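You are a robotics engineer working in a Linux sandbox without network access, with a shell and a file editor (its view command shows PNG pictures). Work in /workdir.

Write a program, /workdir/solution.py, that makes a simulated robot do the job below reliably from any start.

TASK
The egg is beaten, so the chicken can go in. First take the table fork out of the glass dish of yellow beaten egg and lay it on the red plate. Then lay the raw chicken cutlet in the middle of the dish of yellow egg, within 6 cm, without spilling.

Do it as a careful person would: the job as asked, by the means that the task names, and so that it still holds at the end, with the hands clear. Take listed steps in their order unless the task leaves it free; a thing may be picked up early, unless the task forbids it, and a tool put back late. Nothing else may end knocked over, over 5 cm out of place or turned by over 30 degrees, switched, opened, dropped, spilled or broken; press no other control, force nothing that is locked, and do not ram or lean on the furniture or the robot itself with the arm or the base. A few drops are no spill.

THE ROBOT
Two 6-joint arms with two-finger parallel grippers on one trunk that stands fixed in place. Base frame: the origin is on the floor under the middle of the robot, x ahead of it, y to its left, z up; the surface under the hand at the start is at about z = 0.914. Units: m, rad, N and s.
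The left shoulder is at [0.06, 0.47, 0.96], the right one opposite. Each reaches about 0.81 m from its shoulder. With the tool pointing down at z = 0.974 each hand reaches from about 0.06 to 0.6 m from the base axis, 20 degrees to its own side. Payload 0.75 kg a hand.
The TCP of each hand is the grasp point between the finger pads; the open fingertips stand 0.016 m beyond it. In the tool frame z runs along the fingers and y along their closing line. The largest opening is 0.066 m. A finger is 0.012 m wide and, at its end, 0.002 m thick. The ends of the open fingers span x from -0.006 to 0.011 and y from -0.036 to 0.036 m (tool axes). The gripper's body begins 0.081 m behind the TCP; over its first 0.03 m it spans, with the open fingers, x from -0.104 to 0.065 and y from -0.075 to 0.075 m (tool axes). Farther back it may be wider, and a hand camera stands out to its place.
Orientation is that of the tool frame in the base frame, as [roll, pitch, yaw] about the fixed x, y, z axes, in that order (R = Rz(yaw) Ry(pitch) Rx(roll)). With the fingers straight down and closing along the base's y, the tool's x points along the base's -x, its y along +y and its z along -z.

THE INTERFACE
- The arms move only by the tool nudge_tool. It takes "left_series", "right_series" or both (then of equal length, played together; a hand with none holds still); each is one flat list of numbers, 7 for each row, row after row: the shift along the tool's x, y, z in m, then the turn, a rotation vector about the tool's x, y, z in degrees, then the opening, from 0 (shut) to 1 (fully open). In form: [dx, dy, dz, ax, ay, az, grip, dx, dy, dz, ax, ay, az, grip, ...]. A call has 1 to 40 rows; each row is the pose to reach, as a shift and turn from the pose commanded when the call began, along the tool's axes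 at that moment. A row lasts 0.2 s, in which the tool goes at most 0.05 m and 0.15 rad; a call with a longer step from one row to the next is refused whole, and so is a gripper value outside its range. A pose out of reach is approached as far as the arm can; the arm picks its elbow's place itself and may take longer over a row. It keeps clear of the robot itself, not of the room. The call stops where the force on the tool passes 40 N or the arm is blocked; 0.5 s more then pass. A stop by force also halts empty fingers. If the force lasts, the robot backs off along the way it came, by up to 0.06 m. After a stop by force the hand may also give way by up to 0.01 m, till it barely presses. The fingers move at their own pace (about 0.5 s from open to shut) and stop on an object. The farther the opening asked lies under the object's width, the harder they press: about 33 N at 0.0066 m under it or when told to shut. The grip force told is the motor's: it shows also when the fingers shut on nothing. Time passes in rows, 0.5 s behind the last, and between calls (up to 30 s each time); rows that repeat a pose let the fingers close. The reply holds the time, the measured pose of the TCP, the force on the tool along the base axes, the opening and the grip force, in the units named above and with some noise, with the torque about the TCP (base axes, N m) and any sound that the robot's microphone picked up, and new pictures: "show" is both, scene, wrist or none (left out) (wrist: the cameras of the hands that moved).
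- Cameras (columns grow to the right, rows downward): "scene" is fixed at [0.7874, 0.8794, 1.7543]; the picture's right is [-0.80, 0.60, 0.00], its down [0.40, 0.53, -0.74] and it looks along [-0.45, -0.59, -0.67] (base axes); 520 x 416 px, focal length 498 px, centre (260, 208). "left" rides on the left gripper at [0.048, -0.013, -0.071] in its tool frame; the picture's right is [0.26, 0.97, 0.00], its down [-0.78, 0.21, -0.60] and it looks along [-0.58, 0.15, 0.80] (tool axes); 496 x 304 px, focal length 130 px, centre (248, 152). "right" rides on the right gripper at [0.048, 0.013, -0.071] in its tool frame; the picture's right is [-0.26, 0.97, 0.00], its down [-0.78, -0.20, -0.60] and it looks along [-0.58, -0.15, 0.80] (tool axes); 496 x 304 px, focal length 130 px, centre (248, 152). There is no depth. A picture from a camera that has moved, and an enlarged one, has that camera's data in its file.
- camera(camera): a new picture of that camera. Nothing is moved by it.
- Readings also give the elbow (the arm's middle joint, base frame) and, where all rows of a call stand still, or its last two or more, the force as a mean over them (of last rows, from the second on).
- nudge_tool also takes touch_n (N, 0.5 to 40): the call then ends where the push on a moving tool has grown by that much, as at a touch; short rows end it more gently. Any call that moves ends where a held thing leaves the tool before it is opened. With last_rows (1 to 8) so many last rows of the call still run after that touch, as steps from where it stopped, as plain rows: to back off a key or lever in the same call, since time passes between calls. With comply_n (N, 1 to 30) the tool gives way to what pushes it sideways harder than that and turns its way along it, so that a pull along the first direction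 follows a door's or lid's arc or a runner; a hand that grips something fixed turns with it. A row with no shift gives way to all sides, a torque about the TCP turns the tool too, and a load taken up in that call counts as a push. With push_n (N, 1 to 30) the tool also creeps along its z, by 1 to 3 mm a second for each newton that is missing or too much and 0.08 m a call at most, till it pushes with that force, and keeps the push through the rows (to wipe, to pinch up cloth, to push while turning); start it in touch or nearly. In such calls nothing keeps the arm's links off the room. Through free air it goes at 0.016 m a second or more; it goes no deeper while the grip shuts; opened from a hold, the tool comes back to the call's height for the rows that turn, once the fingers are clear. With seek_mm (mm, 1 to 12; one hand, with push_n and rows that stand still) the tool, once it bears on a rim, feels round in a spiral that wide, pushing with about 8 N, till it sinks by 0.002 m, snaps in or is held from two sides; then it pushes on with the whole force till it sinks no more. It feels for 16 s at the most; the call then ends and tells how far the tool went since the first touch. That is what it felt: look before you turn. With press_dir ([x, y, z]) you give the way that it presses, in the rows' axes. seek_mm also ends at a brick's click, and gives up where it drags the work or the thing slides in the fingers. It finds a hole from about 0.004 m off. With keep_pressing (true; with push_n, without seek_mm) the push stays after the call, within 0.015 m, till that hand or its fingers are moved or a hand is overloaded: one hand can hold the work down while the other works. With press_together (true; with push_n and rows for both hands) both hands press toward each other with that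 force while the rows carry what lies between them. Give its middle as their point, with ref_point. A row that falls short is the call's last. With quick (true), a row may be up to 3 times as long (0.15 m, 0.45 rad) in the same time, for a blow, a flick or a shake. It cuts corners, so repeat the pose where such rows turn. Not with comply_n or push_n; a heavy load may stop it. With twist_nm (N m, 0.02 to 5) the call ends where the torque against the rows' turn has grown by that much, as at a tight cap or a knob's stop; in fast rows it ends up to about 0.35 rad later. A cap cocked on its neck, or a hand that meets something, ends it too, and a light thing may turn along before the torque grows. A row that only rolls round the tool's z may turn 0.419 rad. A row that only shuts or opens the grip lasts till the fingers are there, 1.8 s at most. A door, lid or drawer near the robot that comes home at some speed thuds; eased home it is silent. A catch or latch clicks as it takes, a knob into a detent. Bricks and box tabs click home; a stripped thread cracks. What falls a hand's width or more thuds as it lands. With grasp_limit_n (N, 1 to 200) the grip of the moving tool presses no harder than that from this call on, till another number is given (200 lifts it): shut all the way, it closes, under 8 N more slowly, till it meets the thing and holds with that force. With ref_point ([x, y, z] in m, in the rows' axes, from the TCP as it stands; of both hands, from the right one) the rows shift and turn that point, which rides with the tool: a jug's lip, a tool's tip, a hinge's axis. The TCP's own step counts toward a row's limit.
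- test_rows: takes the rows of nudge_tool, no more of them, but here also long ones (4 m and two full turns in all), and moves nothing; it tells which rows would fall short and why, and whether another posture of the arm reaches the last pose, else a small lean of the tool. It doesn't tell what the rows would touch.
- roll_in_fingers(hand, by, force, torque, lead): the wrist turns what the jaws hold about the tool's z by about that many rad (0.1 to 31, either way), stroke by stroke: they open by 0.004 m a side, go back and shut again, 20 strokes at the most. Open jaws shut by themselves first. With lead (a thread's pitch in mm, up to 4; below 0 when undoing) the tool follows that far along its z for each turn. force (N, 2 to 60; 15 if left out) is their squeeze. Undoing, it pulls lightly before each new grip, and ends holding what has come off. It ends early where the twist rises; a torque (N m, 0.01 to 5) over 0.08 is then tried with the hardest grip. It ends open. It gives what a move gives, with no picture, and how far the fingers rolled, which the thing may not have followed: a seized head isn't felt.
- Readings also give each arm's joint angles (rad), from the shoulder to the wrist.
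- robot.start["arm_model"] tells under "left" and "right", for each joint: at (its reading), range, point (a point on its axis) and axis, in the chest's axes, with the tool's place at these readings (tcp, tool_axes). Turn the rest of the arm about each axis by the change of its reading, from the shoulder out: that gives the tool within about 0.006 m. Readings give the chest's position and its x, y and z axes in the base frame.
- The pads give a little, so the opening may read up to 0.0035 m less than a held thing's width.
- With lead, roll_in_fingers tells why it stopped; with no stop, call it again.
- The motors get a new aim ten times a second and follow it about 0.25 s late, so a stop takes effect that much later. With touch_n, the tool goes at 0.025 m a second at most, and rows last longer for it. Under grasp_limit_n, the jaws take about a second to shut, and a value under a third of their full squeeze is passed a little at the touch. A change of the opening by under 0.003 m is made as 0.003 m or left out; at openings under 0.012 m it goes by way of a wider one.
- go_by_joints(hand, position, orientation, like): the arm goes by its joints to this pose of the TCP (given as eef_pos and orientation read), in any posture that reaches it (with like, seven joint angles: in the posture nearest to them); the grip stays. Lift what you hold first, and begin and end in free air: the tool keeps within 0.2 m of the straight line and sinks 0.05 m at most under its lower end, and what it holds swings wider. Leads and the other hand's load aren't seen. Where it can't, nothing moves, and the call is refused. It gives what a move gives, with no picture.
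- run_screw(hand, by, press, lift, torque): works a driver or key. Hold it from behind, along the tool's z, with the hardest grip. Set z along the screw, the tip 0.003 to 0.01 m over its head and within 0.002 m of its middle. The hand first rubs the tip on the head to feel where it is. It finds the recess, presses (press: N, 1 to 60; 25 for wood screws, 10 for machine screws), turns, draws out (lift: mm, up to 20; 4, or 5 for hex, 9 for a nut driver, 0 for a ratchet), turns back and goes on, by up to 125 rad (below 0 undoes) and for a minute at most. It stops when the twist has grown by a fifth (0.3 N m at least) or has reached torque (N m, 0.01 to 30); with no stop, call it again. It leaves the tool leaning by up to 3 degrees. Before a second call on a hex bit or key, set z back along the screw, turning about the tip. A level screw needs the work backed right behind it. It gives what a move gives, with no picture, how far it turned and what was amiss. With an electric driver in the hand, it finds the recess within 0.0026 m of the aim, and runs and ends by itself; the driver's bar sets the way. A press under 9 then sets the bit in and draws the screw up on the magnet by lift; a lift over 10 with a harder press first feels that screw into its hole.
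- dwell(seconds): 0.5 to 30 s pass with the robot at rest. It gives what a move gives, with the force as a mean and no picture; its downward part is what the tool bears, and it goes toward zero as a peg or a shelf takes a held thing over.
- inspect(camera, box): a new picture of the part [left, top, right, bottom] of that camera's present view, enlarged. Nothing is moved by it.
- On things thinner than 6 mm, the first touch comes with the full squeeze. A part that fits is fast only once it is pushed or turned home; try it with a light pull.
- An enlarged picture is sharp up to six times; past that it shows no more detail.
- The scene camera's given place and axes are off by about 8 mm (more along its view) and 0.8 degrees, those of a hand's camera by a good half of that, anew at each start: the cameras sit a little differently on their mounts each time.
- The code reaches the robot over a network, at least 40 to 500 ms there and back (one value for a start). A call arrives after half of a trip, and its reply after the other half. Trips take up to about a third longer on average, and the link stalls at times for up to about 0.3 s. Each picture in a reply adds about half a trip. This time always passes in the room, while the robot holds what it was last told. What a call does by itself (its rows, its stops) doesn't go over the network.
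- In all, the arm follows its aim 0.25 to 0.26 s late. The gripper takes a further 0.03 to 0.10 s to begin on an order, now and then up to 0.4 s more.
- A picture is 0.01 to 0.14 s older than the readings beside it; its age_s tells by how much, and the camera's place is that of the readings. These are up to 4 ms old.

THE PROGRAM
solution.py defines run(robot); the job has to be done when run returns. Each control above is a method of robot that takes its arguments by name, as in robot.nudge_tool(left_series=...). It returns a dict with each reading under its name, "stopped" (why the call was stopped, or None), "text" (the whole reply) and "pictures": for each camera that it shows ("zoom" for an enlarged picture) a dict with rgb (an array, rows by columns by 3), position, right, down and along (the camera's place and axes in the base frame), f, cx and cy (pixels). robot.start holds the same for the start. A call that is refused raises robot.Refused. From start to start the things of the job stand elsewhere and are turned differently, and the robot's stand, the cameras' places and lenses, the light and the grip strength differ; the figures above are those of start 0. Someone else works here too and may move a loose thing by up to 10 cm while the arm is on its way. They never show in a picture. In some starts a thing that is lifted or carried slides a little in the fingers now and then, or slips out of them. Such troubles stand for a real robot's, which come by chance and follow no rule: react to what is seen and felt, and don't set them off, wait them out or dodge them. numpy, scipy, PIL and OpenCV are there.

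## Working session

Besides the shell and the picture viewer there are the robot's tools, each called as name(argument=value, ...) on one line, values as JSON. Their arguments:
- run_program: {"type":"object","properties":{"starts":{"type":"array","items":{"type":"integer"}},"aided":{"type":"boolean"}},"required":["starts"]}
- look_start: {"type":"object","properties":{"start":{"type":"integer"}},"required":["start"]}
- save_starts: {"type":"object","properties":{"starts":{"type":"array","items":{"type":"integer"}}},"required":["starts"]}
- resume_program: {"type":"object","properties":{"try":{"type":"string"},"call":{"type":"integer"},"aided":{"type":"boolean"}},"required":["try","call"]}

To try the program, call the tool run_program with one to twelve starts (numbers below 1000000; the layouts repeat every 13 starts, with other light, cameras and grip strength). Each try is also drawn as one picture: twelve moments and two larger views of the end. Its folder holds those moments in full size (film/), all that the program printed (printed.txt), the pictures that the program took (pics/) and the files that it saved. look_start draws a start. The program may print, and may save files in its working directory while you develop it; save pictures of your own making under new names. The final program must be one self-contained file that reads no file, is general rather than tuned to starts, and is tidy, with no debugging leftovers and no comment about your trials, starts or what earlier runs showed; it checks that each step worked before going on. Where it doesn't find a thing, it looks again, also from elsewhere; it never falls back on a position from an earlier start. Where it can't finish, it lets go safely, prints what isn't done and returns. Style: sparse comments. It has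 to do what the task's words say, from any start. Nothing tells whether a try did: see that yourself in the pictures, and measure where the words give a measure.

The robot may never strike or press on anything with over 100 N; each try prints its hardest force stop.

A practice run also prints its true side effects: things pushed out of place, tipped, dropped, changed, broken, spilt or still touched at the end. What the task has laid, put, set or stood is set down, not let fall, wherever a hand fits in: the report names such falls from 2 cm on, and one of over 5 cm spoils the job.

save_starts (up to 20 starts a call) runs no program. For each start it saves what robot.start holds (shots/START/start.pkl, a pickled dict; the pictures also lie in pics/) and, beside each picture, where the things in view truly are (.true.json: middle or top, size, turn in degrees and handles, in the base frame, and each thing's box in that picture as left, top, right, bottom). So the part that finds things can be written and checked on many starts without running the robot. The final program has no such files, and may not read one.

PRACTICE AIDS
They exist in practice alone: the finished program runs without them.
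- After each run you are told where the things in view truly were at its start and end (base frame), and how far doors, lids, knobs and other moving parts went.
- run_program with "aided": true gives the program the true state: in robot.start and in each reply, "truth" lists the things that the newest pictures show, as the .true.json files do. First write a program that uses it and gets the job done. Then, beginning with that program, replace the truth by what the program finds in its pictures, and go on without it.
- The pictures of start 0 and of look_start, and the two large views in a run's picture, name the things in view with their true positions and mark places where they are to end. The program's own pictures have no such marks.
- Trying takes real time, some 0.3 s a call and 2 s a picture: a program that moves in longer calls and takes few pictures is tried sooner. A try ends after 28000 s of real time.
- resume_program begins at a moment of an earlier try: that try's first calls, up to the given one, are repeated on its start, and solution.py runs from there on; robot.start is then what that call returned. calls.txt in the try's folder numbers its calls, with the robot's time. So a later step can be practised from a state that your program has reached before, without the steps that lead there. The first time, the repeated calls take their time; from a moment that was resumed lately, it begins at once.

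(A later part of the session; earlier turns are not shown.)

View /workdir/view/all_scene_0.png

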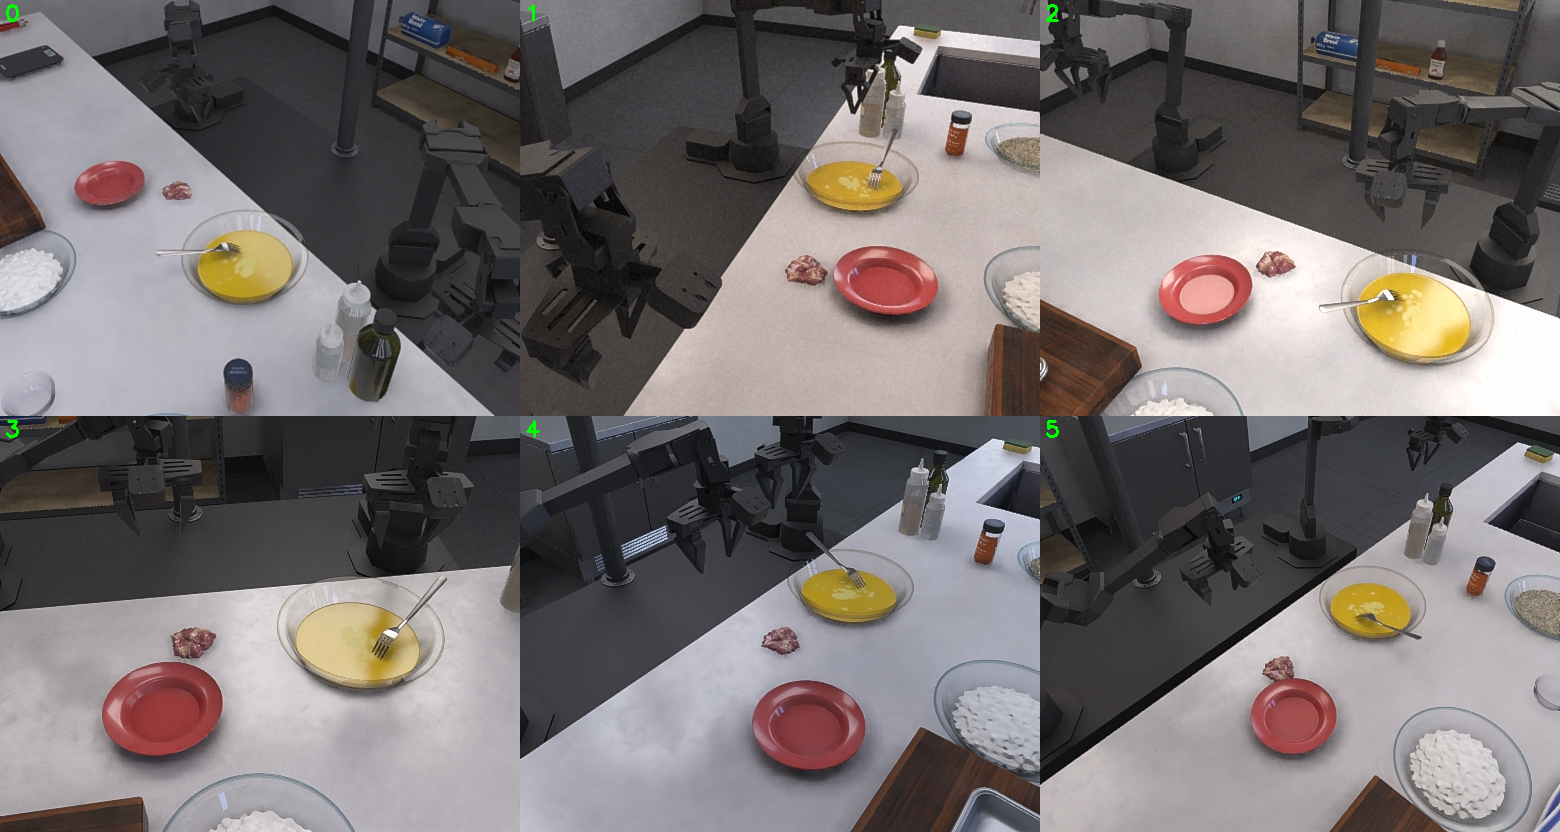

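View /workdir/view/all_scene_1.png

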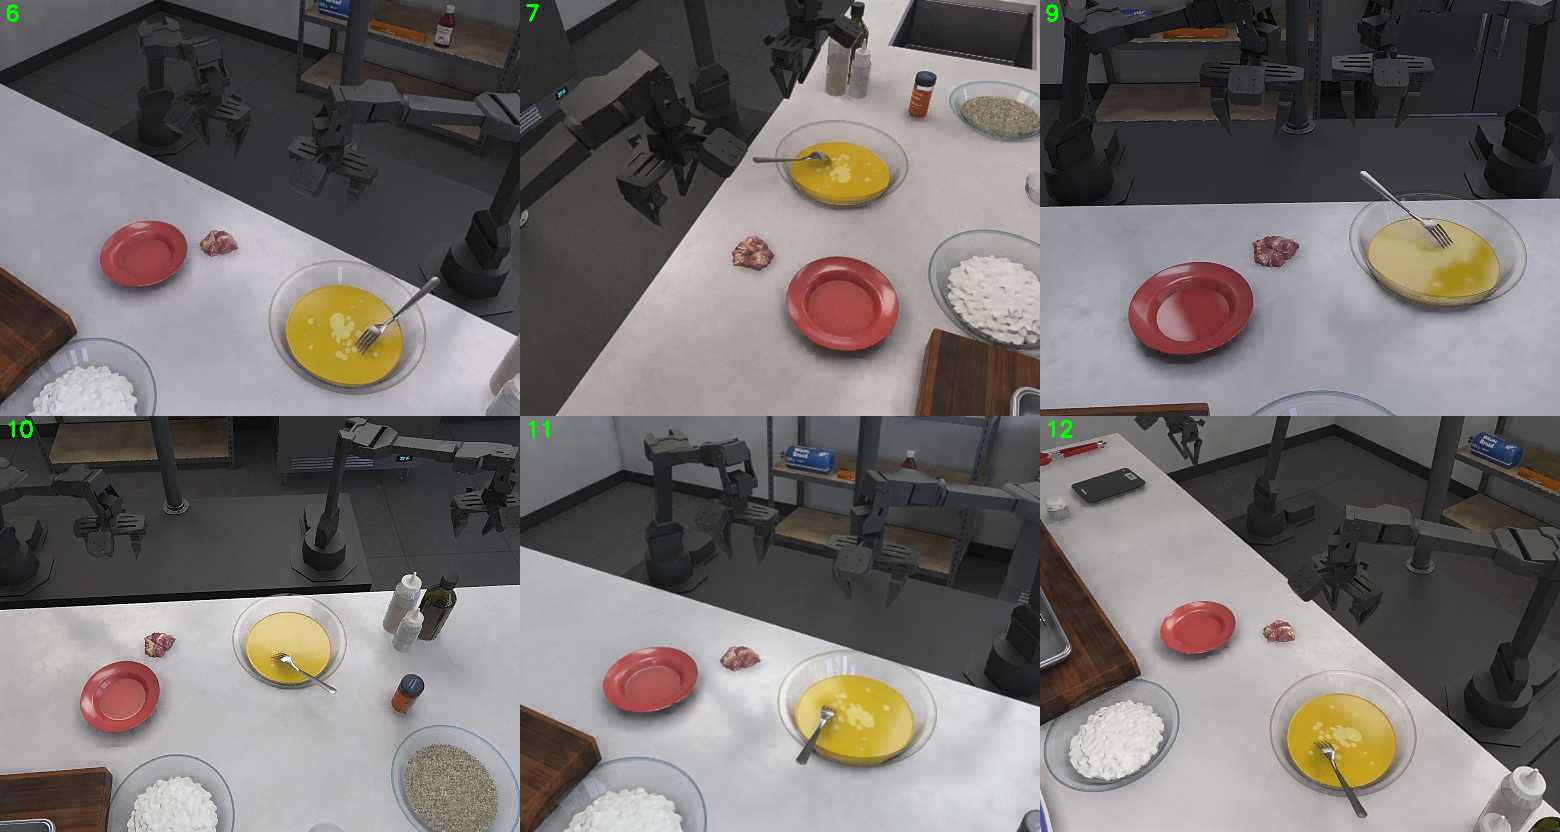

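View /workdir/view/all_left_0.png

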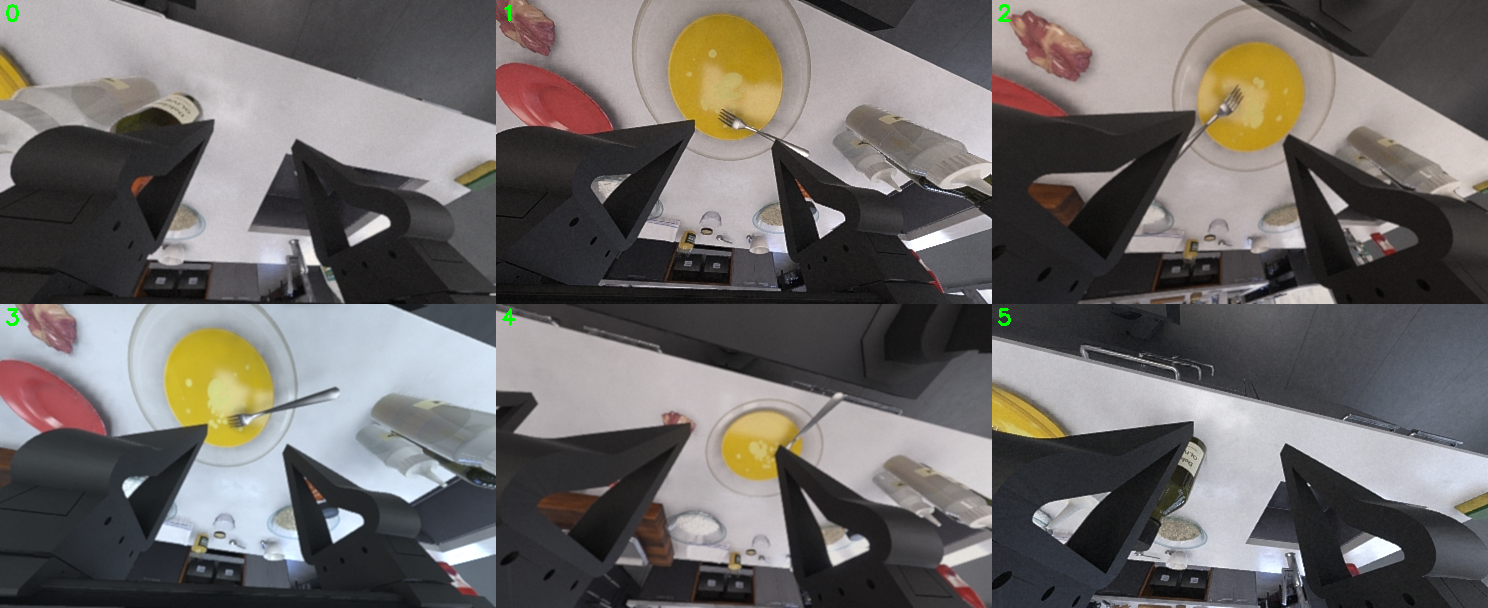

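View /workdir/view/all_left_1.png

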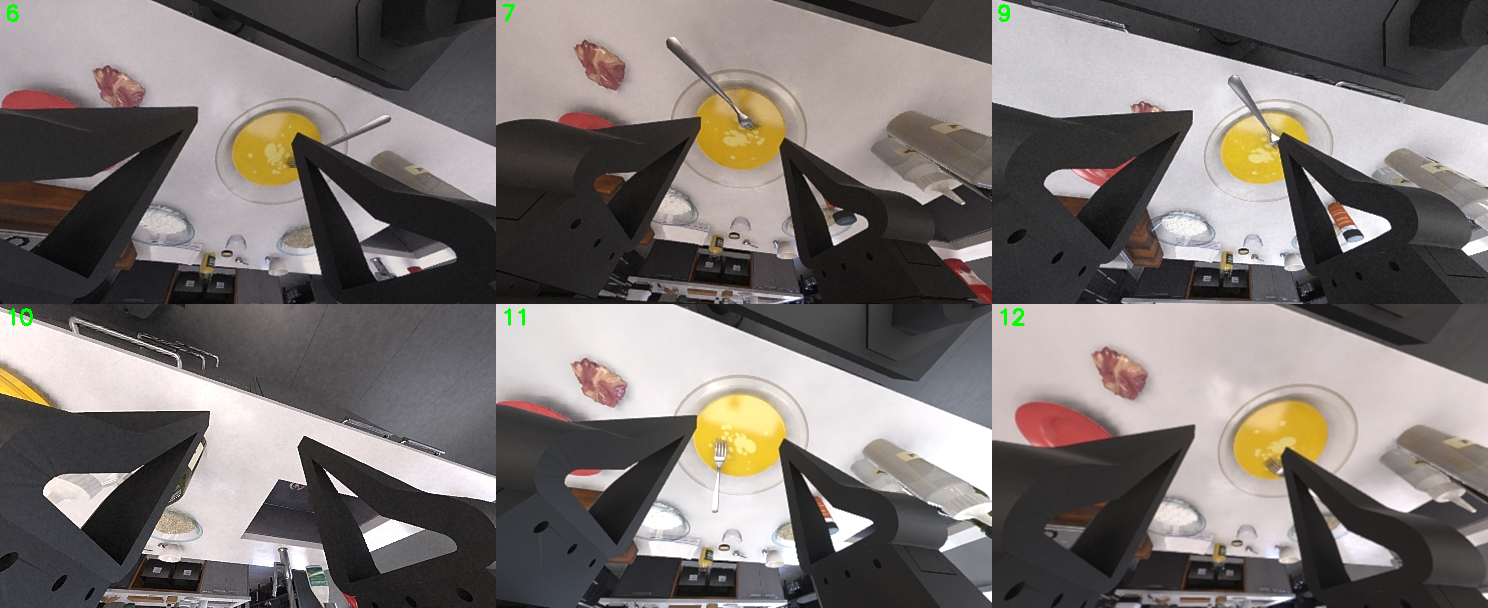

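View /workdir/view/all_right_1.png

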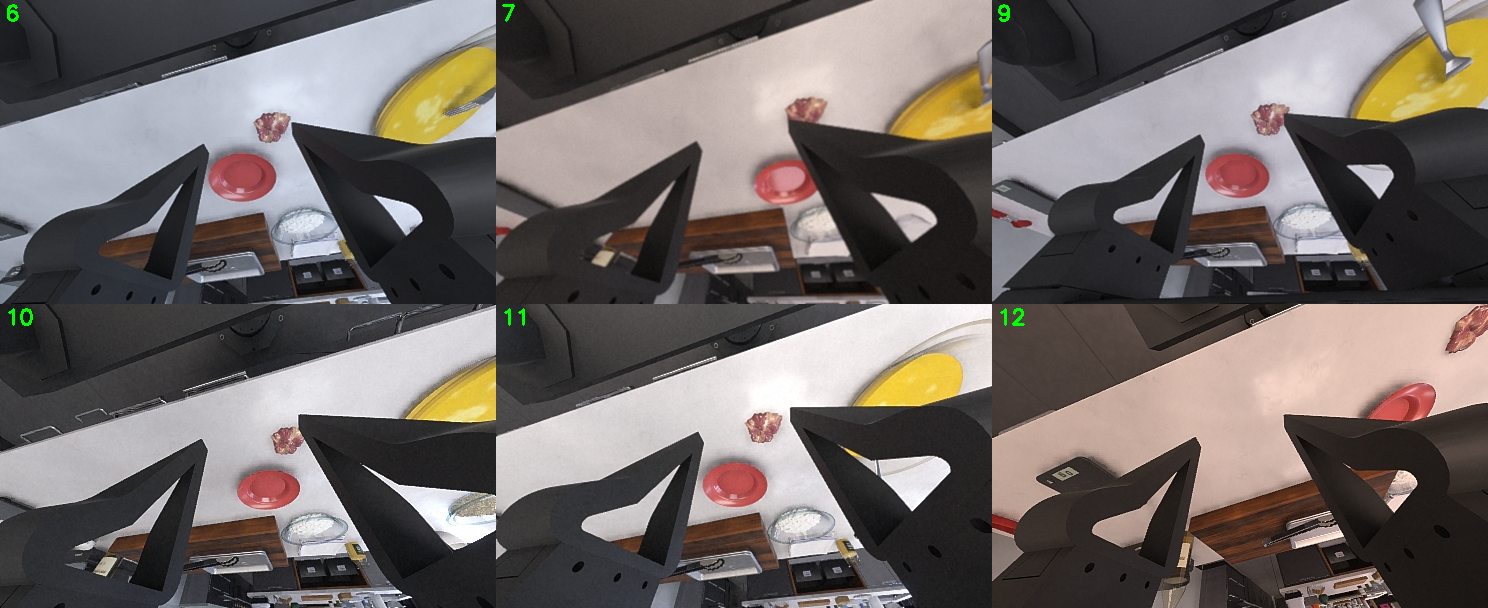

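```bash
cd /workdir; cat > /tmp/a.py <<'E'
import pickle, numpy as np, json
from scipy.spatial.transform import Rotation as Ro
np.set_printoptions(precision=4,suppress=True,linewidth=200)
for s in [0,1,2,3,4,5,6,7,9,10,11,12]:
    d=pickle.load(open(f'shots/{s}/start.pkl','rb'))
    for h in ['left','right']:
        R=Ro.from_euler('xyz',d[h+'_orientation']).as_matrix(); p=np.array(d[h+'_eef_pos'])
        c=d['pictures'][h]
        print(s,h[0],R.T@(c['position']-p),R.T@c['along'],R.T@c['right'],c['f'],d['arm_model'][h]['point'][1])
    T={o['name']:o for o in json.load(open(f'shots/{s}/pics/000_scene.true.json'))['things']}
    f,di,pl,cu=[T[k] for k in ['table fork','egg pie dish','red side plate','chicken cutlet']]
    a=np.radians(f['yaw']);u=np.array([np.cos(a),np.sin(a)]);v=np.array([-u[1],u[0]])
    dd=np.array(f['centre'][:2])-di['centre'][:2]
    g=np.array(f['centre'][:2])-0.06*u
    L=np.array([.06,.47]);Rr=np.array([.06,-.47])
    n=np.linalg.norm
    print('   fork rel',round(dd@u,3),round(dd@v,3),'grasp L/R',round(n(g-L),3),round(n(g-Rr),3),'ang',round((f['yaw']-np.degrees(np.arctan2(*(g-L)[::-1]))+180)%360-180),'plate',round(n(pl['centre'][:2]-L),3),round(n(pl['centre'][:2]-Rr),3),'cut',round(n(cu['centre'][:2]-L),3),round(n(cu['centre'][:2]-Rr),3),'dish',round(n(di['centre'][:2]-L),3),round(n(di['centre'][:2]-Rr),3))
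E
python3 /tmp/a.py; cat shots/7/pics/000_left.true.json | head -c 900
```

```text
0 l [ 0.0479 -0.0128 -0.0702] [-0.5776  0.1515  0.8022] [0.2556 0.9668 0.0014] 130.5 [0.06, 0.47, 0.0]
0 r [ 0.0477  0.012  -0.0718] [-0.5765 -0.154   0.8025] [-0.256   0.9666  0.0016] 130.5 [0.06, -0.47, 0.0]
   fork rel -0.085 0.042 grasp L/R 0.52 0.788 ang -162 plate 0.771 0.524 cut 0.599 0.514 dish 0.369 0.797
1 l [ 0.0482 -0.0128 -0.0701] [-0.5759  0.1538  0.8029] [0.2584 0.9661 0.0002] 130.5 [0.06, 0.47, 0.0]
1 r [ 0.0476  0.0121 -0.0718] [-0.5761 -0.1528  0.8029] [-0.2548  0.967   0.0011] 130.5 [0.06, -0.47, 0.0]
   fork rel -0.084 0.043 grasp L/R 0.354 0.989 ang -89 plate 0.64 0.646 cut 0.556 0.556 dish 0.344 0.84
2 l [ 0.0483 -0.0128 -0.0704] [-0.5785  0.1515  0.8014] [0.2557 0.9668 0.0019] 130.5 [0.06, 0.47, 0.0]
2 r [ 0.0481  0.0119 -0.0715] [-0.5779 -0.1538  0.8015] [-0.2559  0.9667  0.001 ] 130.5 [0.06, -0.47, 0.0]
   fork rel -0.084 0.042 grasp L/R 0.456 0.802 ang 178 plate 0.66 0.622 cut 0.514 0.599 dish 0.318 0.868
3 l [ 0.0471 -0.0125 -0.0691] [-0.5774  0.1534  0.8019] [ 0.2567  0.9665 -0.    ] 130.5 [0.06, 0.47, 0.0]
3 r [ 0.0489  0.0128 -0.0717] [-0.5783 -0.1527  0.8014] [-0.2552  0.9669  0.0001] 130.5 [0.06, -0.47, 0.0]
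   fork rel -0.084 0.043 grasp L/R 0.298 0.935 ang -43 plate 0.69 0.615 cut 0.556 0.556 dish 0.396 0.823
4 l [ 0.0477 -0.0125 -0.0705] [-0.5777  0.1537  0.8017] [ 0.256   0.9667 -0.0007] 130.5 [0.06, 0.47, 0.0]
4 r [ 0.0478  0.013  -0.0715] [-0.5781 -0.1519  0.8016] [-0.2561  0.9667 -0.0016] 130.5 [0.06, -0.47, 0.0]
   fork rel -0.084 0.043 grasp L/R 0.264 0.773 ang 36 plate 0.779 0.568 cut 0.556 0.556 dish 0.409 0.753
5 l [ 0.048  -0.0131 -0.0706] [-0.5762  0.1542  0.8026] [ 0.2584  0.9661 -0.    ] 130.5 [0.06, 0.47, 0.0]
5 r [ 0.0475  0.0128 -0.0716] [-0.5767 -0.1524  0.8025] [-0.2544  0.9672  0.0008] 130.5 [0.06, -0.47, 0.0]
   fork rel -0.084 0.043 grasp L/R 0.57 0.887 ang -162 plate 0.714 0.609 cut 0.584 0.584 dish 0.42 0.861
6 l [ 0.0479 -0.013  -0.0703] [-0.5772  0.1535  0.8021] [ 0.2551  0.9668 -0.0014] 130.5 [0.06, 0.47, 0.0]
6 r [ 0.0472  0.0133 -0.072 ] [-0.5769 -0.1529  0.8024] [-0.2577  0.9662 -0.0011] 130.5 [0.06, -0.47, 0.0]
   fork rel -0.085 0.043 grasp L/R 0.226 0.912 ang -6 plate 0.708 0.558 cut 0.556 0.556 dish 0.37 0.866
7 l [ 0.0483 -0.0124 -0.0705] [-0.5774  0.151   0.8024] [0.256  0.9667 0.0023] 130.5 [0.06, 0.47, 0.0]
7 r [ 0.0477  0.0121 -0.072 ] [-0.5783 -0.1532  0.8013] [-0.2557  0.9668  0.0002] 130.5 [0.06, -0.47, 0.0]
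   fork rel -0.084 0.043 grasp L/R 0.344 0.753 ang 91 plate 0.675 0.667 cut 0.514 0.599 dish 0.411 0.877
9 l [ 0.0482 -0.0128 -0.0704] [-0.5761  0.1537  0.8027] [ 0.2557  0.9668 -0.0016] 130.5 [0.06, 0.47, 0.0]
9 r [ 0.0475  0.0123 -0.072 ] [-0.5759 -0.1514  0.8034] [-0.255   0.9669 -0.0006] 130.5 [0.06, -0.47, 0.0]
   fork rel -0.084 0.043 grasp L/R 0.399 0.631 ang 107 plate 0.775 0.529 cut 0.599 0.514 dish 0.424 0.753
10 l [ 0.0481 -0.0127 -0.0703] [-0.5771  0.1527  0.8023] [ 0.2547  0.967  -0.0008] 130.5 [0.06, 0.47, 0.0]
10 r [ 0.0481  0.0133 -0.0718] [-0.5765 -0.1534  0.8026] [-0.2575  0.9663 -0.0002] 130.5 [0.06, -0.47, 0.0]
   fork rel -0.084 0.043 grasp L/R 0.523 0.997 ang -130 plate 0.736 0.633 cut 0.584 0.584 dish 0.406 0.878
11 l [ 0.0482 -0.0127 -0.0704] [-0.5755  0.1549  0.803 ] [ 0.2568  0.9665 -0.0025] 130.5 [0.06, 0.47, 0.0]
11 r [ 0.0486  0.0125 -0.0708] [-0.5759 -0.1511  0.8034] [-0.2551  0.9669 -0.0012] 130.5 [0.06, -0.47, 0.0]
   fork rel -0.084 0.043 grasp L/R 0.567 0.827 ang -144 plate 0.772 0.54 cut 0.599 0.514 dish 0.429 0.769
12 l [ 0.0483 -0.0128 -0.0704] [-0.5778  0.153   0.8017] [ 0.2548  0.967  -0.0008] 130.5 [0.06, 0.47, 0.0]
12 r [ 0.0478  0.0124 -0.0716] [-0.5765 -0.1533  0.8026] [-0.2561  0.9667  0.0007] 130.5 [0.06, -0.47, 0.0]
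   fork rel -0.084 0.043 grasp L/R 0.454 1.062 ang -110 plate 0.704 0.606 cut 0.514 0.599 dish 0.385 0.913
{"time_s": 0.0, "things": [{"name": "table fork", "centre": [0.354, 0.284, 0.963], "size": [0.202, 0.025, 0.017], "yaw": 49.0, "tilt": 21, "foot_top_z": [0.919, 1.006], "box": [170, 36, 265, 131]}, {"name": "red side plate", "centre": [0.539, -0.006, 0.928], "size": [0.18, 0.18, 0.029], "yaw": 97.0, "tilt": 0, "foot_top_z": [0.914, 0.943], "box": [62, 112, 119, 129]}, {"name": "chicken cutlet", "centre": [0.357, 0.05, 0.921], "corners": [[0.378, 0.015, 0.919], [0.392, 0.059, 0.92], [0.341, 0.083, 0.919], [0.34, 0.017, 0.921]], "top_z": 0.932, "box": [77, 39, 130, 91]}, {"name": "egg pie dish", "centre": [0.442, 0.319, 0.94], "size": [0.276, 0.276, 0.052], "yaw": 83.0, "tilt": 0, "foot_top_z": [0.914, 0.966], "box": [175, 69, 311, 188]}, {"name": "nozzle cap", "centre": [0.395, 0.66, 1.041], "size": [0.04, 0.039, 0.046], "yaw": -80.0, "tilt": 0, "foot_top_z": [1.018, 1.064], "box": [419, 
```

```bash
cd /workdir; mkdir -p dev; cat > solution.py <<'E'
import numpy as np, pickle, math
from scipy.spatial.transform import Rotation as Ro
np.set_printoptions(precision=4,suppress=True,linewidth=200)
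LOG=[]
def down(yaw,tilt=0.0):
    return (Ro.from_euler('z',yaw,degrees=True)*Ro.from_euler('y',180-tilt,degrees=True)).as_matrix()
class Arm:
    def __init__(s,robot,h):
        s.r=robot;s.h=h;s.grip=1.0;s.take(robot.start);s.cp=s.p.copy();s.cR=s.R.copy()
    def take(s,d):
        s.d=d;s.p=np.array(d[s.h+'_eef_pos']);s.R=Ro.from_euler('xyz',d[s.h+'_orientation']).as_matrix()
    def go(s,p,R,show='none',v=0.03,**k):
        p=np.array(p,float)
        dp=s.cR.T@(p-s.cp);rv=Ro.from_matrix(s.cR.T@R).as_rotvec()
        n=max(1,math.ceil(max(np.linalg.norm(dp)/v,np.linalg.norm(rv)/0.12)))
        rows=[]
        for i in range(1,n+1): rows+=list(dp*i/n)+list(np.degrees(rv)*i/n)+[s.grip]
        d=s.r.nudge_tool(**{s.h+'_series':[float(x) for x in rows]},show=show,**k)
        s.take(d);s.cp=p;s.cR=R;LOG.append(('go',s.h,p,R,d))
        print('go',s.h,p,'err',s.p-p,np.degrees(Ro.from_matrix(s.R@R.T).as_rotvec()),d['stopped'],d[s.h+'_force'],d['time_s'],d[s.h+'_opening'])
        return d
def run(robot):
    print([a for a in dir(robot) if not a.startswith('_')])
    T={o['name']:o for o in (robot.start['truth'] if isinstance(robot.start['truth'],list) else robot.start['truth']['things'])}
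    LOG.append(('start',robot.start))
    def zoom(c,b):
        d=robot.inspect(camera=c,box=b);LOG.append(('zoom',c,b,d));return d
    for n in ['table fork','red side plate','chicken cutlet','egg pie dish']:
        b=T[n]['box'];d=zoom('scene',[b[0]-8,b[1]-8,b[2]+8,b[3]+8])
    print(d['text']);print({k:(v if k!='rgb' else v.shape) for k,v in d['pictures']['zoom'].items()})
    L=Arm(robot,'left')
    print(robot.test_rows(left_series=[-0.3,-0.3,0.1,0,0,0,1])['text'])
    d=L.go([0.34,0.32,1.12],down(0),'wrist');print(d['text'])
    zoom('left',[0,0,496,304]);zoom('left',[150,20,330,170])
    for g in [0.5,0.0,1.0]:
        L.grip=g;L.go(L.cp,L.cR,'wrist');zoom('left',[150,70,350,190])
    f=np.array(T['table fork']['centre']);a=T['table fork']['yaw'];u=np.array([np.cos(np.radians(a)),np.sin(np.radians(a)),0])
    for off,z,t in [(0.0,1.12,0),(-0.05,1.08,0),(-0.07,1.05,0),(-0.09,1.05,20)]:
        p=f+off*u;p[2]=z
        L.go(p,down(a,t),'both');zoom('left',[100,0,400,220])
    L.go([0.33,0.2,1.12],down(-50,10),'wrist')
    for p,t in [([0.36,0.06,1.05],15),([0.35,0.06,0.99],20),([0.45,0.06,1.08],40),([0.5,0.03,1.03],40)]:
        L.go(p,down(-50,t),'both');zoom('left',[100,0,400,220])
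    pickle.dump(LOG,open('log.pkl','wb'))
E
```

```text
(no output)
```

run_program(starts=[7], aided=true)

```text
start 7: the program crashed; ended at 0 s after 0 calls; force stops 0; side effects: none; picture: runs/002_start7/film.png
truly, at the start (base frame, m): table fork middle [0.354, 0.284, 0.963], turned 49.0 degrees; red side plate middle [0.539, -0.006, 0.928], turned 97.0 degrees; chicken cutlet middle [0.357, 0.05, 0.921]; egg pie dish middle [0.442, 0.319, 0.94], turned 83.0 degrees; nozzle cap middle [0.395, 0.66, 1.041], turned -80.0 degrees; oil squeeze bottle middle [0.336, 0.652, 1.0], turned -80.0 degrees; vinegar squeeze bottle middle [0.395, 0.66, 0.972], turned -80.0 degrees; cayenne jar lid middle [0.559, 0.616, 1.014], turned -38.0 degrees; cayenne pepper jar middle [0.559, 0.616, 0.966], turned -38.0 degrees; lid middle [0.354, 0.726, 1.109], turned -90.0 degrees; olive oil bottle middle [0.354, 0.726, 1.015], turned -90.0 degrees
truly, at the end (base frame, m): table fork middle [0.354, 0.284, 0.963], turned 49.0 degrees; red side plate middle [0.539, -0.006, 0.928], turned 97.0 degrees; chicken cutlet middle [0.357, 0.05, 0.921]; egg pie dish middle [0.442, 0.319, 0.94], turned 83.0 degrees; nozzle cap middle [0.395, 0.66, 1.041], turned -80.0 degrees; oil squeeze bottle middle [0.336, 0.652, 1.0], turned -80.0 degrees; vinegar squeeze bottle middle [0.395, 0.66, 0.972], turned -80.0 degrees; cayenne jar lid middle [0.559, 0.616, 1.014], turned -38.0 degrees; cayenne pepper jar middle [0.559, 0.616, 0.966], turned -38.0 degrees; lid middle [0.354, 0.726, 1.109], turned -90.0 degrees; olive oil bottle middle [0.354, 0.726, 1.015], turned -90.0 degrees
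['Refused', 'start']
Traceback (most recent call last):
  File "solution.py", line 29, in run
    b=T[n]['box'];d=zoom('scene',[b[0]-8,b[1]-8,b[2]+8,b[3]+8])
      ~~~~^^^^^^^
KeyError: 'box'
```

```bash
cd /workdir; python3 - <<'E'
s=open('solution.py').read()
s=s.replace("b=T[n]['box'];d=zoom('scene',[b[0]-8,b[1]-8,b[2]+8,b[3]+8])","c=robot.start['pictures']['scene'];q=np.array(T[n]['centre'])-c['position'];z=q@c['along'];x=c['cx']+c['f']*(q@c['right'])/z;y=c['cy']+c['f']*(q@c['down'])/z;w=c['f']/z*{'t':.11,'r':.11,'c':.06,'e':.16}[n[0]];d=zoom('scene',[int(x-w),int(y-w*.8),int(x+w),int(y+w*.8)])")
s=s.replace("LOG.append(('start',robot.start))","LOG.append(('start',robot.start));print(T['table fork'],T['chicken cutlet'])")
open('solution.py','w').write(s)
E
```

```text
(no output)
```

run_program(starts=[7], aided=true)

```text
start 7: the program ran to its end; ended at 25 s after 31 calls; force stops 0; side effects: none; picture: runs/003_start7/film.png
truly, at the start (base frame, m): table fork middle [0.354, 0.284, 0.963], turned 49.0 degrees; red side plate middle [0.539, -0.006, 0.928], turned 97.0 degrees; chicken cutlet middle [0.357, 0.05, 0.921]; egg pie dish middle [0.442, 0.319, 0.94], turned 83.0 degrees; nozzle cap middle [0.395, 0.66, 1.041], turned -80.0 degrees; oil squeeze bottle middle [0.336, 0.652, 1.0], turned -80.0 degrees; vinegar squeeze bottle middle [0.395, 0.66, 0.972], turned -80.0 degrees; cayenne jar lid middle [0.559, 0.616, 1.014], turned -38.0 degrees; cayenne pepper jar middle [0.559, 0.616, 0.966], turned -38.0 degrees; lid middle [0.354, 0.726, 1.109], turned -90.0 degrees; olive oil bottle middle [0.354, 0.726, 1.015], turned -90.0 degrees
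truly, at the end (base frame, m): table fork middle [0.354, 0.284, 0.963], turned 49.0 degrees; red side plate middle [0.539, -0.006, 0.928], turned 97.0 degrees; chicken cutlet middle [0.357, 0.05, 0.921]; egg pie dish middle [0.442, 0.319, 0.94], turned 83.0 degrees; cornstarch pie dish middle [0.781, 0.106, 0.936], turned -90.0 degrees
921]), 'f': 1638.7, 'cx': 52.0, 'cy': 343.2, 'age_s': 0.12, 'rgb': (416, 520, 3)}
left hand would fall short: row 1 (row 1: the arm is stretched; short by 0.214 m and 0.0 rad; no clear posture reaches the last pose from here)
go left [0.34 0.32 1.12] err [-0.0007  0.001  -0.0026] [ 0.2062  0.4009 -0.092 ] None [-8.4, 5.5, -12.6] 1.8 0.066
time_s: 1.8
left_eef_pos: [0.3393, 0.321, 1.1174]
left_orientation: [3.138, -0.007, 3.14]
left_force: [-8.4, 5.5, -12.6]
left_moment: [-0.08, -0.41, 0.01]
left_opening: 0.066
left_grasp_force: 0.0
left_joint angles: [0.49, -0.122, 0.0, 1.517, 0.0, 1.754, 0.487]
left_elbow: [0.0801, 0.4591, 1.265]
right_eef_pos: [0.2847, -0.0541, 1.1104]
right_orientation: [-3.131, -0.007, -3.14]
right_force: [4.9, 7.6, 6.2]
right_moment: [-0.33, 0.09, -0.05]
right_opening: 0.066
right_grasp_force: 0.2
right_joint angles: [1.075, 0.517, 0.0, 0.646, 0.002, 1.991, 1.072]
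right_elbow: [0.155, -0.2939, 1.1909]
left joints allow a turn about the tool's z of: [3.491, -2.443]
chest position: [0.0, -0.0, 0.9599]
chest axes: [[1.0, 0.0, 0.0], [0.0, 1.0, 0.0], [0.0, 0.0, 1.0]]
go left [0.34 0.32 1.12] err [-0.0006  0.0008 -0.0022] [ 0.2064  0.2861 -0.2064] None [-4.5, 3.6, -5.7] 3.4 0.033
go left [0.34 0.32 1.12] err [-0.0008  0.0004 -0.0019] [ 0.0918  0.2863 -0.2061] None [-2.9, 2.5, -5.3] 4.7 0.0
go left [0.34 0.32 1.12] err [-0.0007  0.0004 -0.0018] [ 0.0918  0.2863 -0.2061] None [1.8, -1.0, 2.0] 6.2 0.0657
go left [0.354 0.284 1.12 ] err [-0.0009  0.0028  0.001 ] [ 0.1129 -0.2193 -0.0929] None [-12.2, 9.0, -12.1] 8.8 0.0657
go left [0.3212 0.2463 1.08  ] err [ 0.0032 -0.0006 -0.0052] [0.9526 0.6595 0.0247] None [13.9, -11.4, 8.1] 10.4 0.0657
go left [0.3081 0.2312 1.05  ] err [ 0.0021  0.0006 -0.0046] [1.039  0.5843 0.0258] None [12.9, -11.7, 6.1] 11.8 0.0657
go left [0.295  0.2161 1.05  ] err [-0.0016  0.0028  0.0006] [-0.2331  0.1743 -0.2153] None [-7.3, 12.7, -8.8] 13.4 0.0657
go left [0.33 0.2  1.12] err [-0.0016  0.0009  0.0006] [ 0.1755 -0.3385  0.3565] None [-12.0, 10.6, -10.9] 17.4 0.0657
go left [0.36 0.06 1.05] err [-0.0012  0.0047  0.0011] [0.8241 0.0689 0.0141] None [-11.4, 17.1, -7.6] 19.3 0.0657
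go left [0.35 0.06 0.99] err [ 0.003  -0.0007 -0.0147] [1.7696 1.0161 0.0125] None [12.5, -18.1, 2.0] 20.9 0.0657
go left [0.45 0.06 1.08] err [-0.0025  0.     -0.0202] [2.2597 1.5076 0.1255] None [-3.6, 2.3, -6.4] 22.9 0.0657
go left [0.5  0.03 1.03] err [-0.005   0.0018 -0.0028] [0.7666 0.435  0.0207] None [-16.4, 14.8, -5.7] 24.5 0.0657
```

```bash
cd /workdir; ls runs/003_start7 runs/003_start7/pics | head -90 | tr '\n' ' '; head -c 1500 runs/003_start7/printed.txt; python3 - <<'E'
import pickle,cv2,numpy as np
L=pickle.load(open('runs/003_start7/log.pkl','rb'))
Z=[e[-1]['pictures']['zoom'] for e in L if e[0]=='zoom']
for z in Z: print(z['rgb'].shape,z['f'],z['cx'],z['cy'])
def grid(ims,n,w=520,h=416):
    out=[]
    for im in ims:
        t=np.zeros((h,w,3),np.uint8);t[:im.shape[0],:im.shape[1]]=im[:h,:w,::-1];out.append(t)
    while len(out)%n: out.append(np.zeros((h,w,3),np.uint8))
    return np.vstack([np.hstack(out[i:i+n]) for i in range(0,len(out),n)])
cv2.imwrite('view/a.png',grid([z['rgb'] for z in Z[:4]],2))
cv2.imwrite('view/b.png',grid([z['rgb'] for z in Z[5:]],3,500,370))
E
```

```text
runs/003_start7: calls.txt film film.png log.pkl pics printed.txt solution.py  runs/003_start7/pics: 000_left.json 000_left.png 000_right.json 000_right.png 000_scene.json 000_scene.png 001_zoom.json 001_zoom.png 002_zoom.json 002_zoom.png 003_zoom.json 003_zoom.png 004_zoom.json 004_zoom.png 006_left.json 006_left.png 007_zoom.json 007_zoom.png 008_zoom.json 008_zoom.png 009_left.json 009_left.png 010_zoom.json 010_zoom.png 011_left.json 011_left.png 012_zoom.json 012_zoom.png 013_left.json 013_left.png 015_zoom.json 015_zoom.png 016_left.json 016_left.png 016_scene.json 016_scene.png 017_zoom.json 017_zoom.png 018_left.json 018_left.png 018_scene.json 018_scene.png 019_zoom.json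 019_zoom.png 020_left.json 020_left.png 020_scene.json 020_scene.png 021_zoom.json 021_zoom.png 022_left.json 022_left.png 022_scene.json 022_scene.png 023_zoom.json 023_zoom.png 024_left.json 024_left.png 025_left.json 025_left.png 025_scene.json 025_scene.png 026_zoom.json 026_zoom.png 027_left.json 027_left.png 027_scene.json 027_scene.png 028_zoom.json 028_zoom.png 029_left.json 029_left.png 029_scene.json 029_scene.png 030_zoom.json 030_zoom.png 031_left.json 031_left.png 031_scene.json 031_scene.png ['Refused', 'start']
{'name': 'table fork', 'centre': [0.354, 0.284, 0.963], 'size': [0.202, 0.025, 0.017], 'yaw': 49.0, 'tilt': 21, 'foot_top_z': [0.919, 1.006]} {'name': 'chicken cutlet', 'centre': [0.357, 0.05, 0.921], 'corners': [[0.378, 0.015, 0.919], [0.392, 0.059, 0.92], [0.341, 0.083, 0.919], [0.34, 0.017, 0.921]], 'top_z': 0.932}
3.47 times; it has an f, cx and cy of its own
{'position': array([ 0.6098, -0.4593,  1.5784]), 'right': array([0.9308, 0.3655, 0.    ]), 'down': array([ 0.2529, -0.6442, -0.7218]), 'along': array([-0.2638,  0.6719, -0.6921]), 'f': 1638.7, 'cx': 52.0, 'cy': 343.2, 'age_s': 0.12, 'rgb': (416, 520, 3)}
left hand would fall short: row 1 (row 1: the arm is stretched; short by 0.214 m and 0.0 rad; no clear posture reaches the last pose from here)
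go left [0.34 0.32 1.12] err [-0.0007  0.001  -0.0026] [ 0.2062  0.4009 -0.092 ] None [-8.4, 5.5, -12.6] 1.8 0.066
time_s: 1.8
left_eef_pos: [0.3393, 0.321, 1.1174]
left_orientation: [3.138, -0.007, 3.14]
left_force: [-8.4, 5.5, -12.6]
left_moment: [-0.08, -0.41, 0.01]
left_opening: 0.066
left_grasp_force: 0.0
left_joint angles: [0.49, -0.122, 0.0, 1.517, 0.0, 1.754, 0.487]
left_elbow: [0.0801, 0.4591, 1.265]
right_eef_pos: [0.2847, -0.0541, 1.1104]
right_orientation: [-3.131, -0.007, -3.14]
right_force: [4.9, 7.6, 6.2]
right_moment: [-0.33, 0.09, -0.05]
right_opening: 0.066
right_grasp_force: 0.2
right_joint angles: [1.075, 0.517, 0.0, 0.646, 0.002, 1.991, 1.072]
right_elbow: [0.155, -0.2939, 1.1909]
lef(416, 520, 3) 2341.0 183.2 445.7
(416, 520, 3) 1820.8 27.0 -165.6
(416, 520, 3) 3710.2 475.8 -141.3
(416, 520, 3) 1638.7 52.0 343.2
(304, 496, 3) 130.5 248.0 152.0
(304, 496, 3) 264.5 264.2 267.5
(304, 496, 3) 323.6 243.0 206.6
(304, 496, 3) 323.6 243.0 206.6
(304, 496, 3) 323.6 243.0 206.6
(304, 496, 3) 180.3 245.2 210.0
(304, 496, 3) 180.3 245.2 210.0
(304, 496, 3) 180.3 245.2 210.0
(304, 496, 3) 180.3 245.2 210.0
(304, 496, 3) 180.3 245.2 210.0
(304, 496, 3) 180.3 245.2 210.0
(304, 496, 3) 180.3 245.2 210.0
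(304, 496, 3) 180.3 245.2 210.0
```

View /workdir/view/a.png

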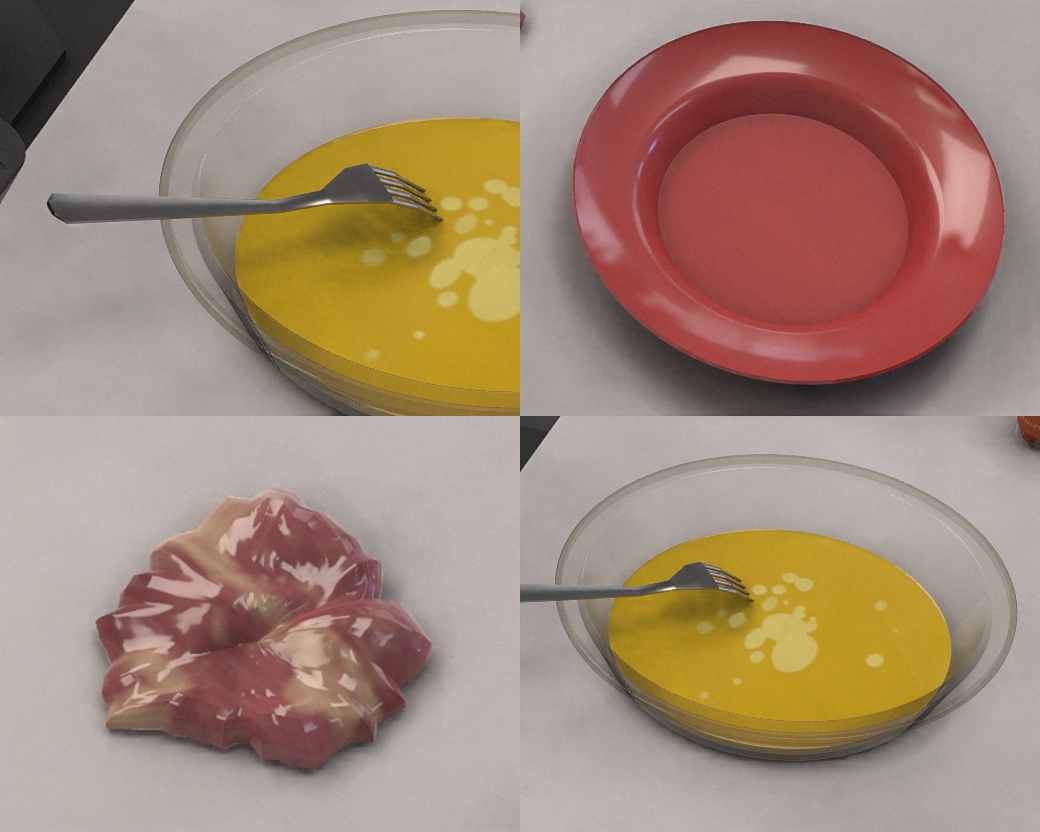

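View /workdir/view/b.png

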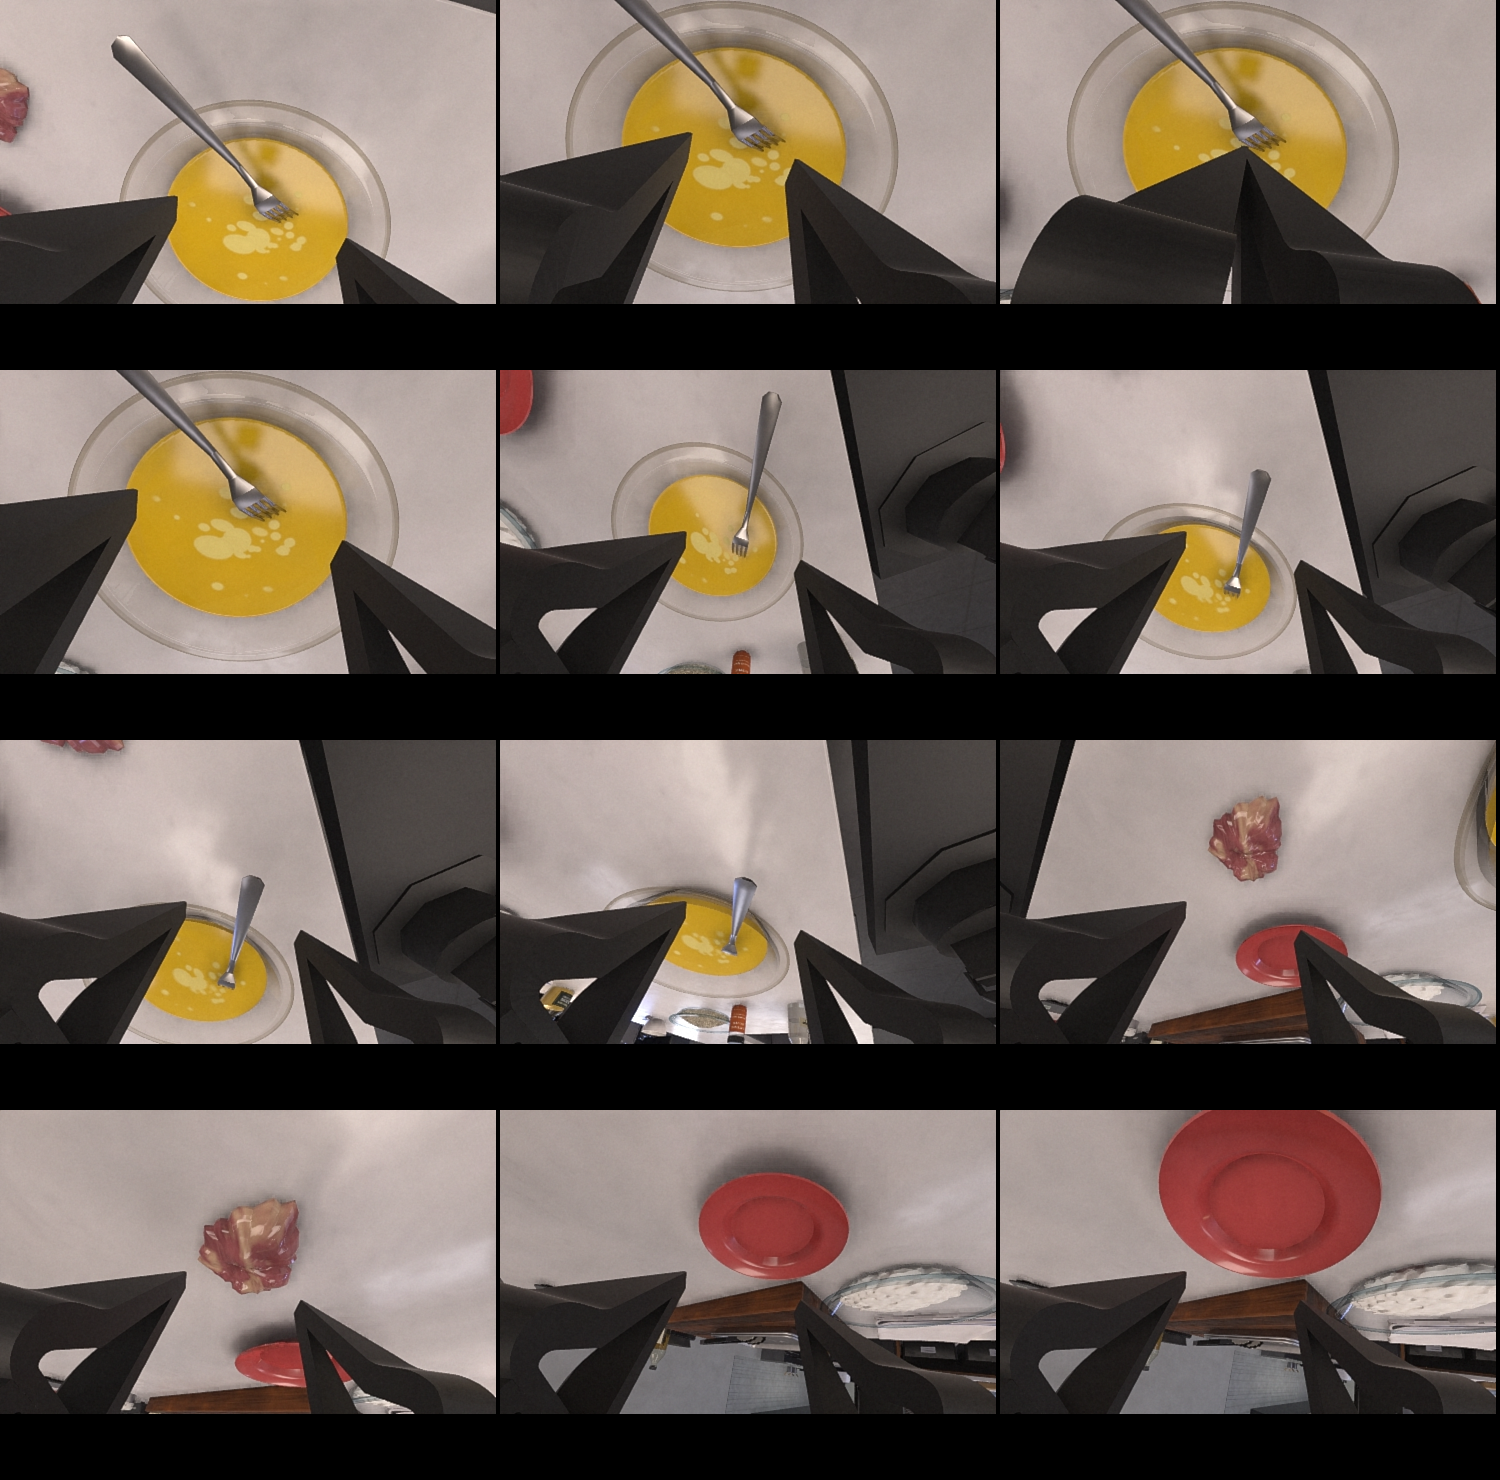

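```bash
cd /workdir; cat > dev/u.py <<'E'
import numpy as np, cv2, pickle, json
from scipy.spatial.transform import Rotation as Ro
from scipy.optimize import least_squares
np.set_printoptions(precision=4,suppress=True,linewidth=200)
def grid(ims,n,w=None,h=None):
    w=w or max(i.shape[1] for i in ims);h=h or max(i.shape[0] for i in ims)
    out=[]
    for im in ims:
        if im.ndim==2: im=np.dstack([im]*3)
        t=np.zeros((h,w,3),np.uint8);t[:im.shape[0],:im.shape[1]]=im[:h,:w,::-1];out.append(t)
    while len(out)%n: out.append(np.zeros((h,w,3),np.uint8))
    return np.vstack([np.hstack(out[i:i+n]) for i in range(0,len(out),n)])
class Cam:
    def __init__(s,c):
        s.p=np.array(c['position'],float);s.R=np.array([c['right'],c['down'],c['along']]).T;s.f=c['f'];s.c=np.array([c['cx'],c['cy']]);s.rgb=c['rgb']
    def moved(s,x):
        import copy;o=copy.copy(s);o.p=s.p+x[:3];o.R=Ro.from_rotvec(x[3:6]).as_matrix()@s.R;return o
    def proj(s,P):
        q=(np.asarray(P)-s.p)@s.R;return q[...,:2]/q[...,2:]*s.f+s.c-0.5
    def ray(s,uv):
        q=(np.asarray(uv,float)+0.5-s.c)/s.f;q=np.concatenate([q,np.ones(q.shape[:-1]+(1,))],-1);return q@s.R.T
    def onz(s,uv,z):
        r=s.ray(uv);return s.p+r*((z-s.p[2])/r[...,2:])
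def circ(c,r,z,n=180):
    a=np.linspace(0,2*np.pi,n,endpoint=False);return np.stack([c[0]+r*np.cos(a),c[1]+r*np.sin(a),np.full(n,z)],1)
def dots(im,uv,col):
    for u,v in uv:
        if 0<=u<im.shape[1]-1 and 0<=v<im.shape[0]-1: im[int(round(v)),int(round(u))]=col
E
cat > /tmp/a.py <<'E'
import sys;sys.path.insert(0,'dev')
from u import *
L=pickle.load(open('runs/003_start7/log.pkl','rb'))
Z=[e[-1]['pictures']['zoom'] for e in L if e[0]=='zoom']
ims=[]
for i in [0,1,3,4,5,9,10,12,13,14,15,16]:
    c=Cam(Z[i]);im=c.rgb.copy()
    dots(im,c.proj(circ([.442,.319],.138,.966)),(0,0,255))
    dots(im,c.proj(circ([.442,.319],.097,.93)),(0,0,255))
    dots(im,c.proj(circ([.539,-.006],.09,.943)),(0,0,255))
    dots(im,c.proj(circ([.357,.05],.03,.921)),(0,0,255))
    u=np.array([np.cos(np.radians(49))*np.cos(np.radians(21)),np.sin(np.radians(49))*np.cos(np.radians(21)),-np.sin(np.radians(21))])
    dots(im,c.proj(np.array([.354,.284,.963])+np.linspace(-.101,.101,60)[:,None]*u),(255,0,0))
    ims.append(im)
cv2.imwrite('view/a.png',grid(ims[3:],3))
E
python3 /tmp/a.py
```

```text
(no output)
```

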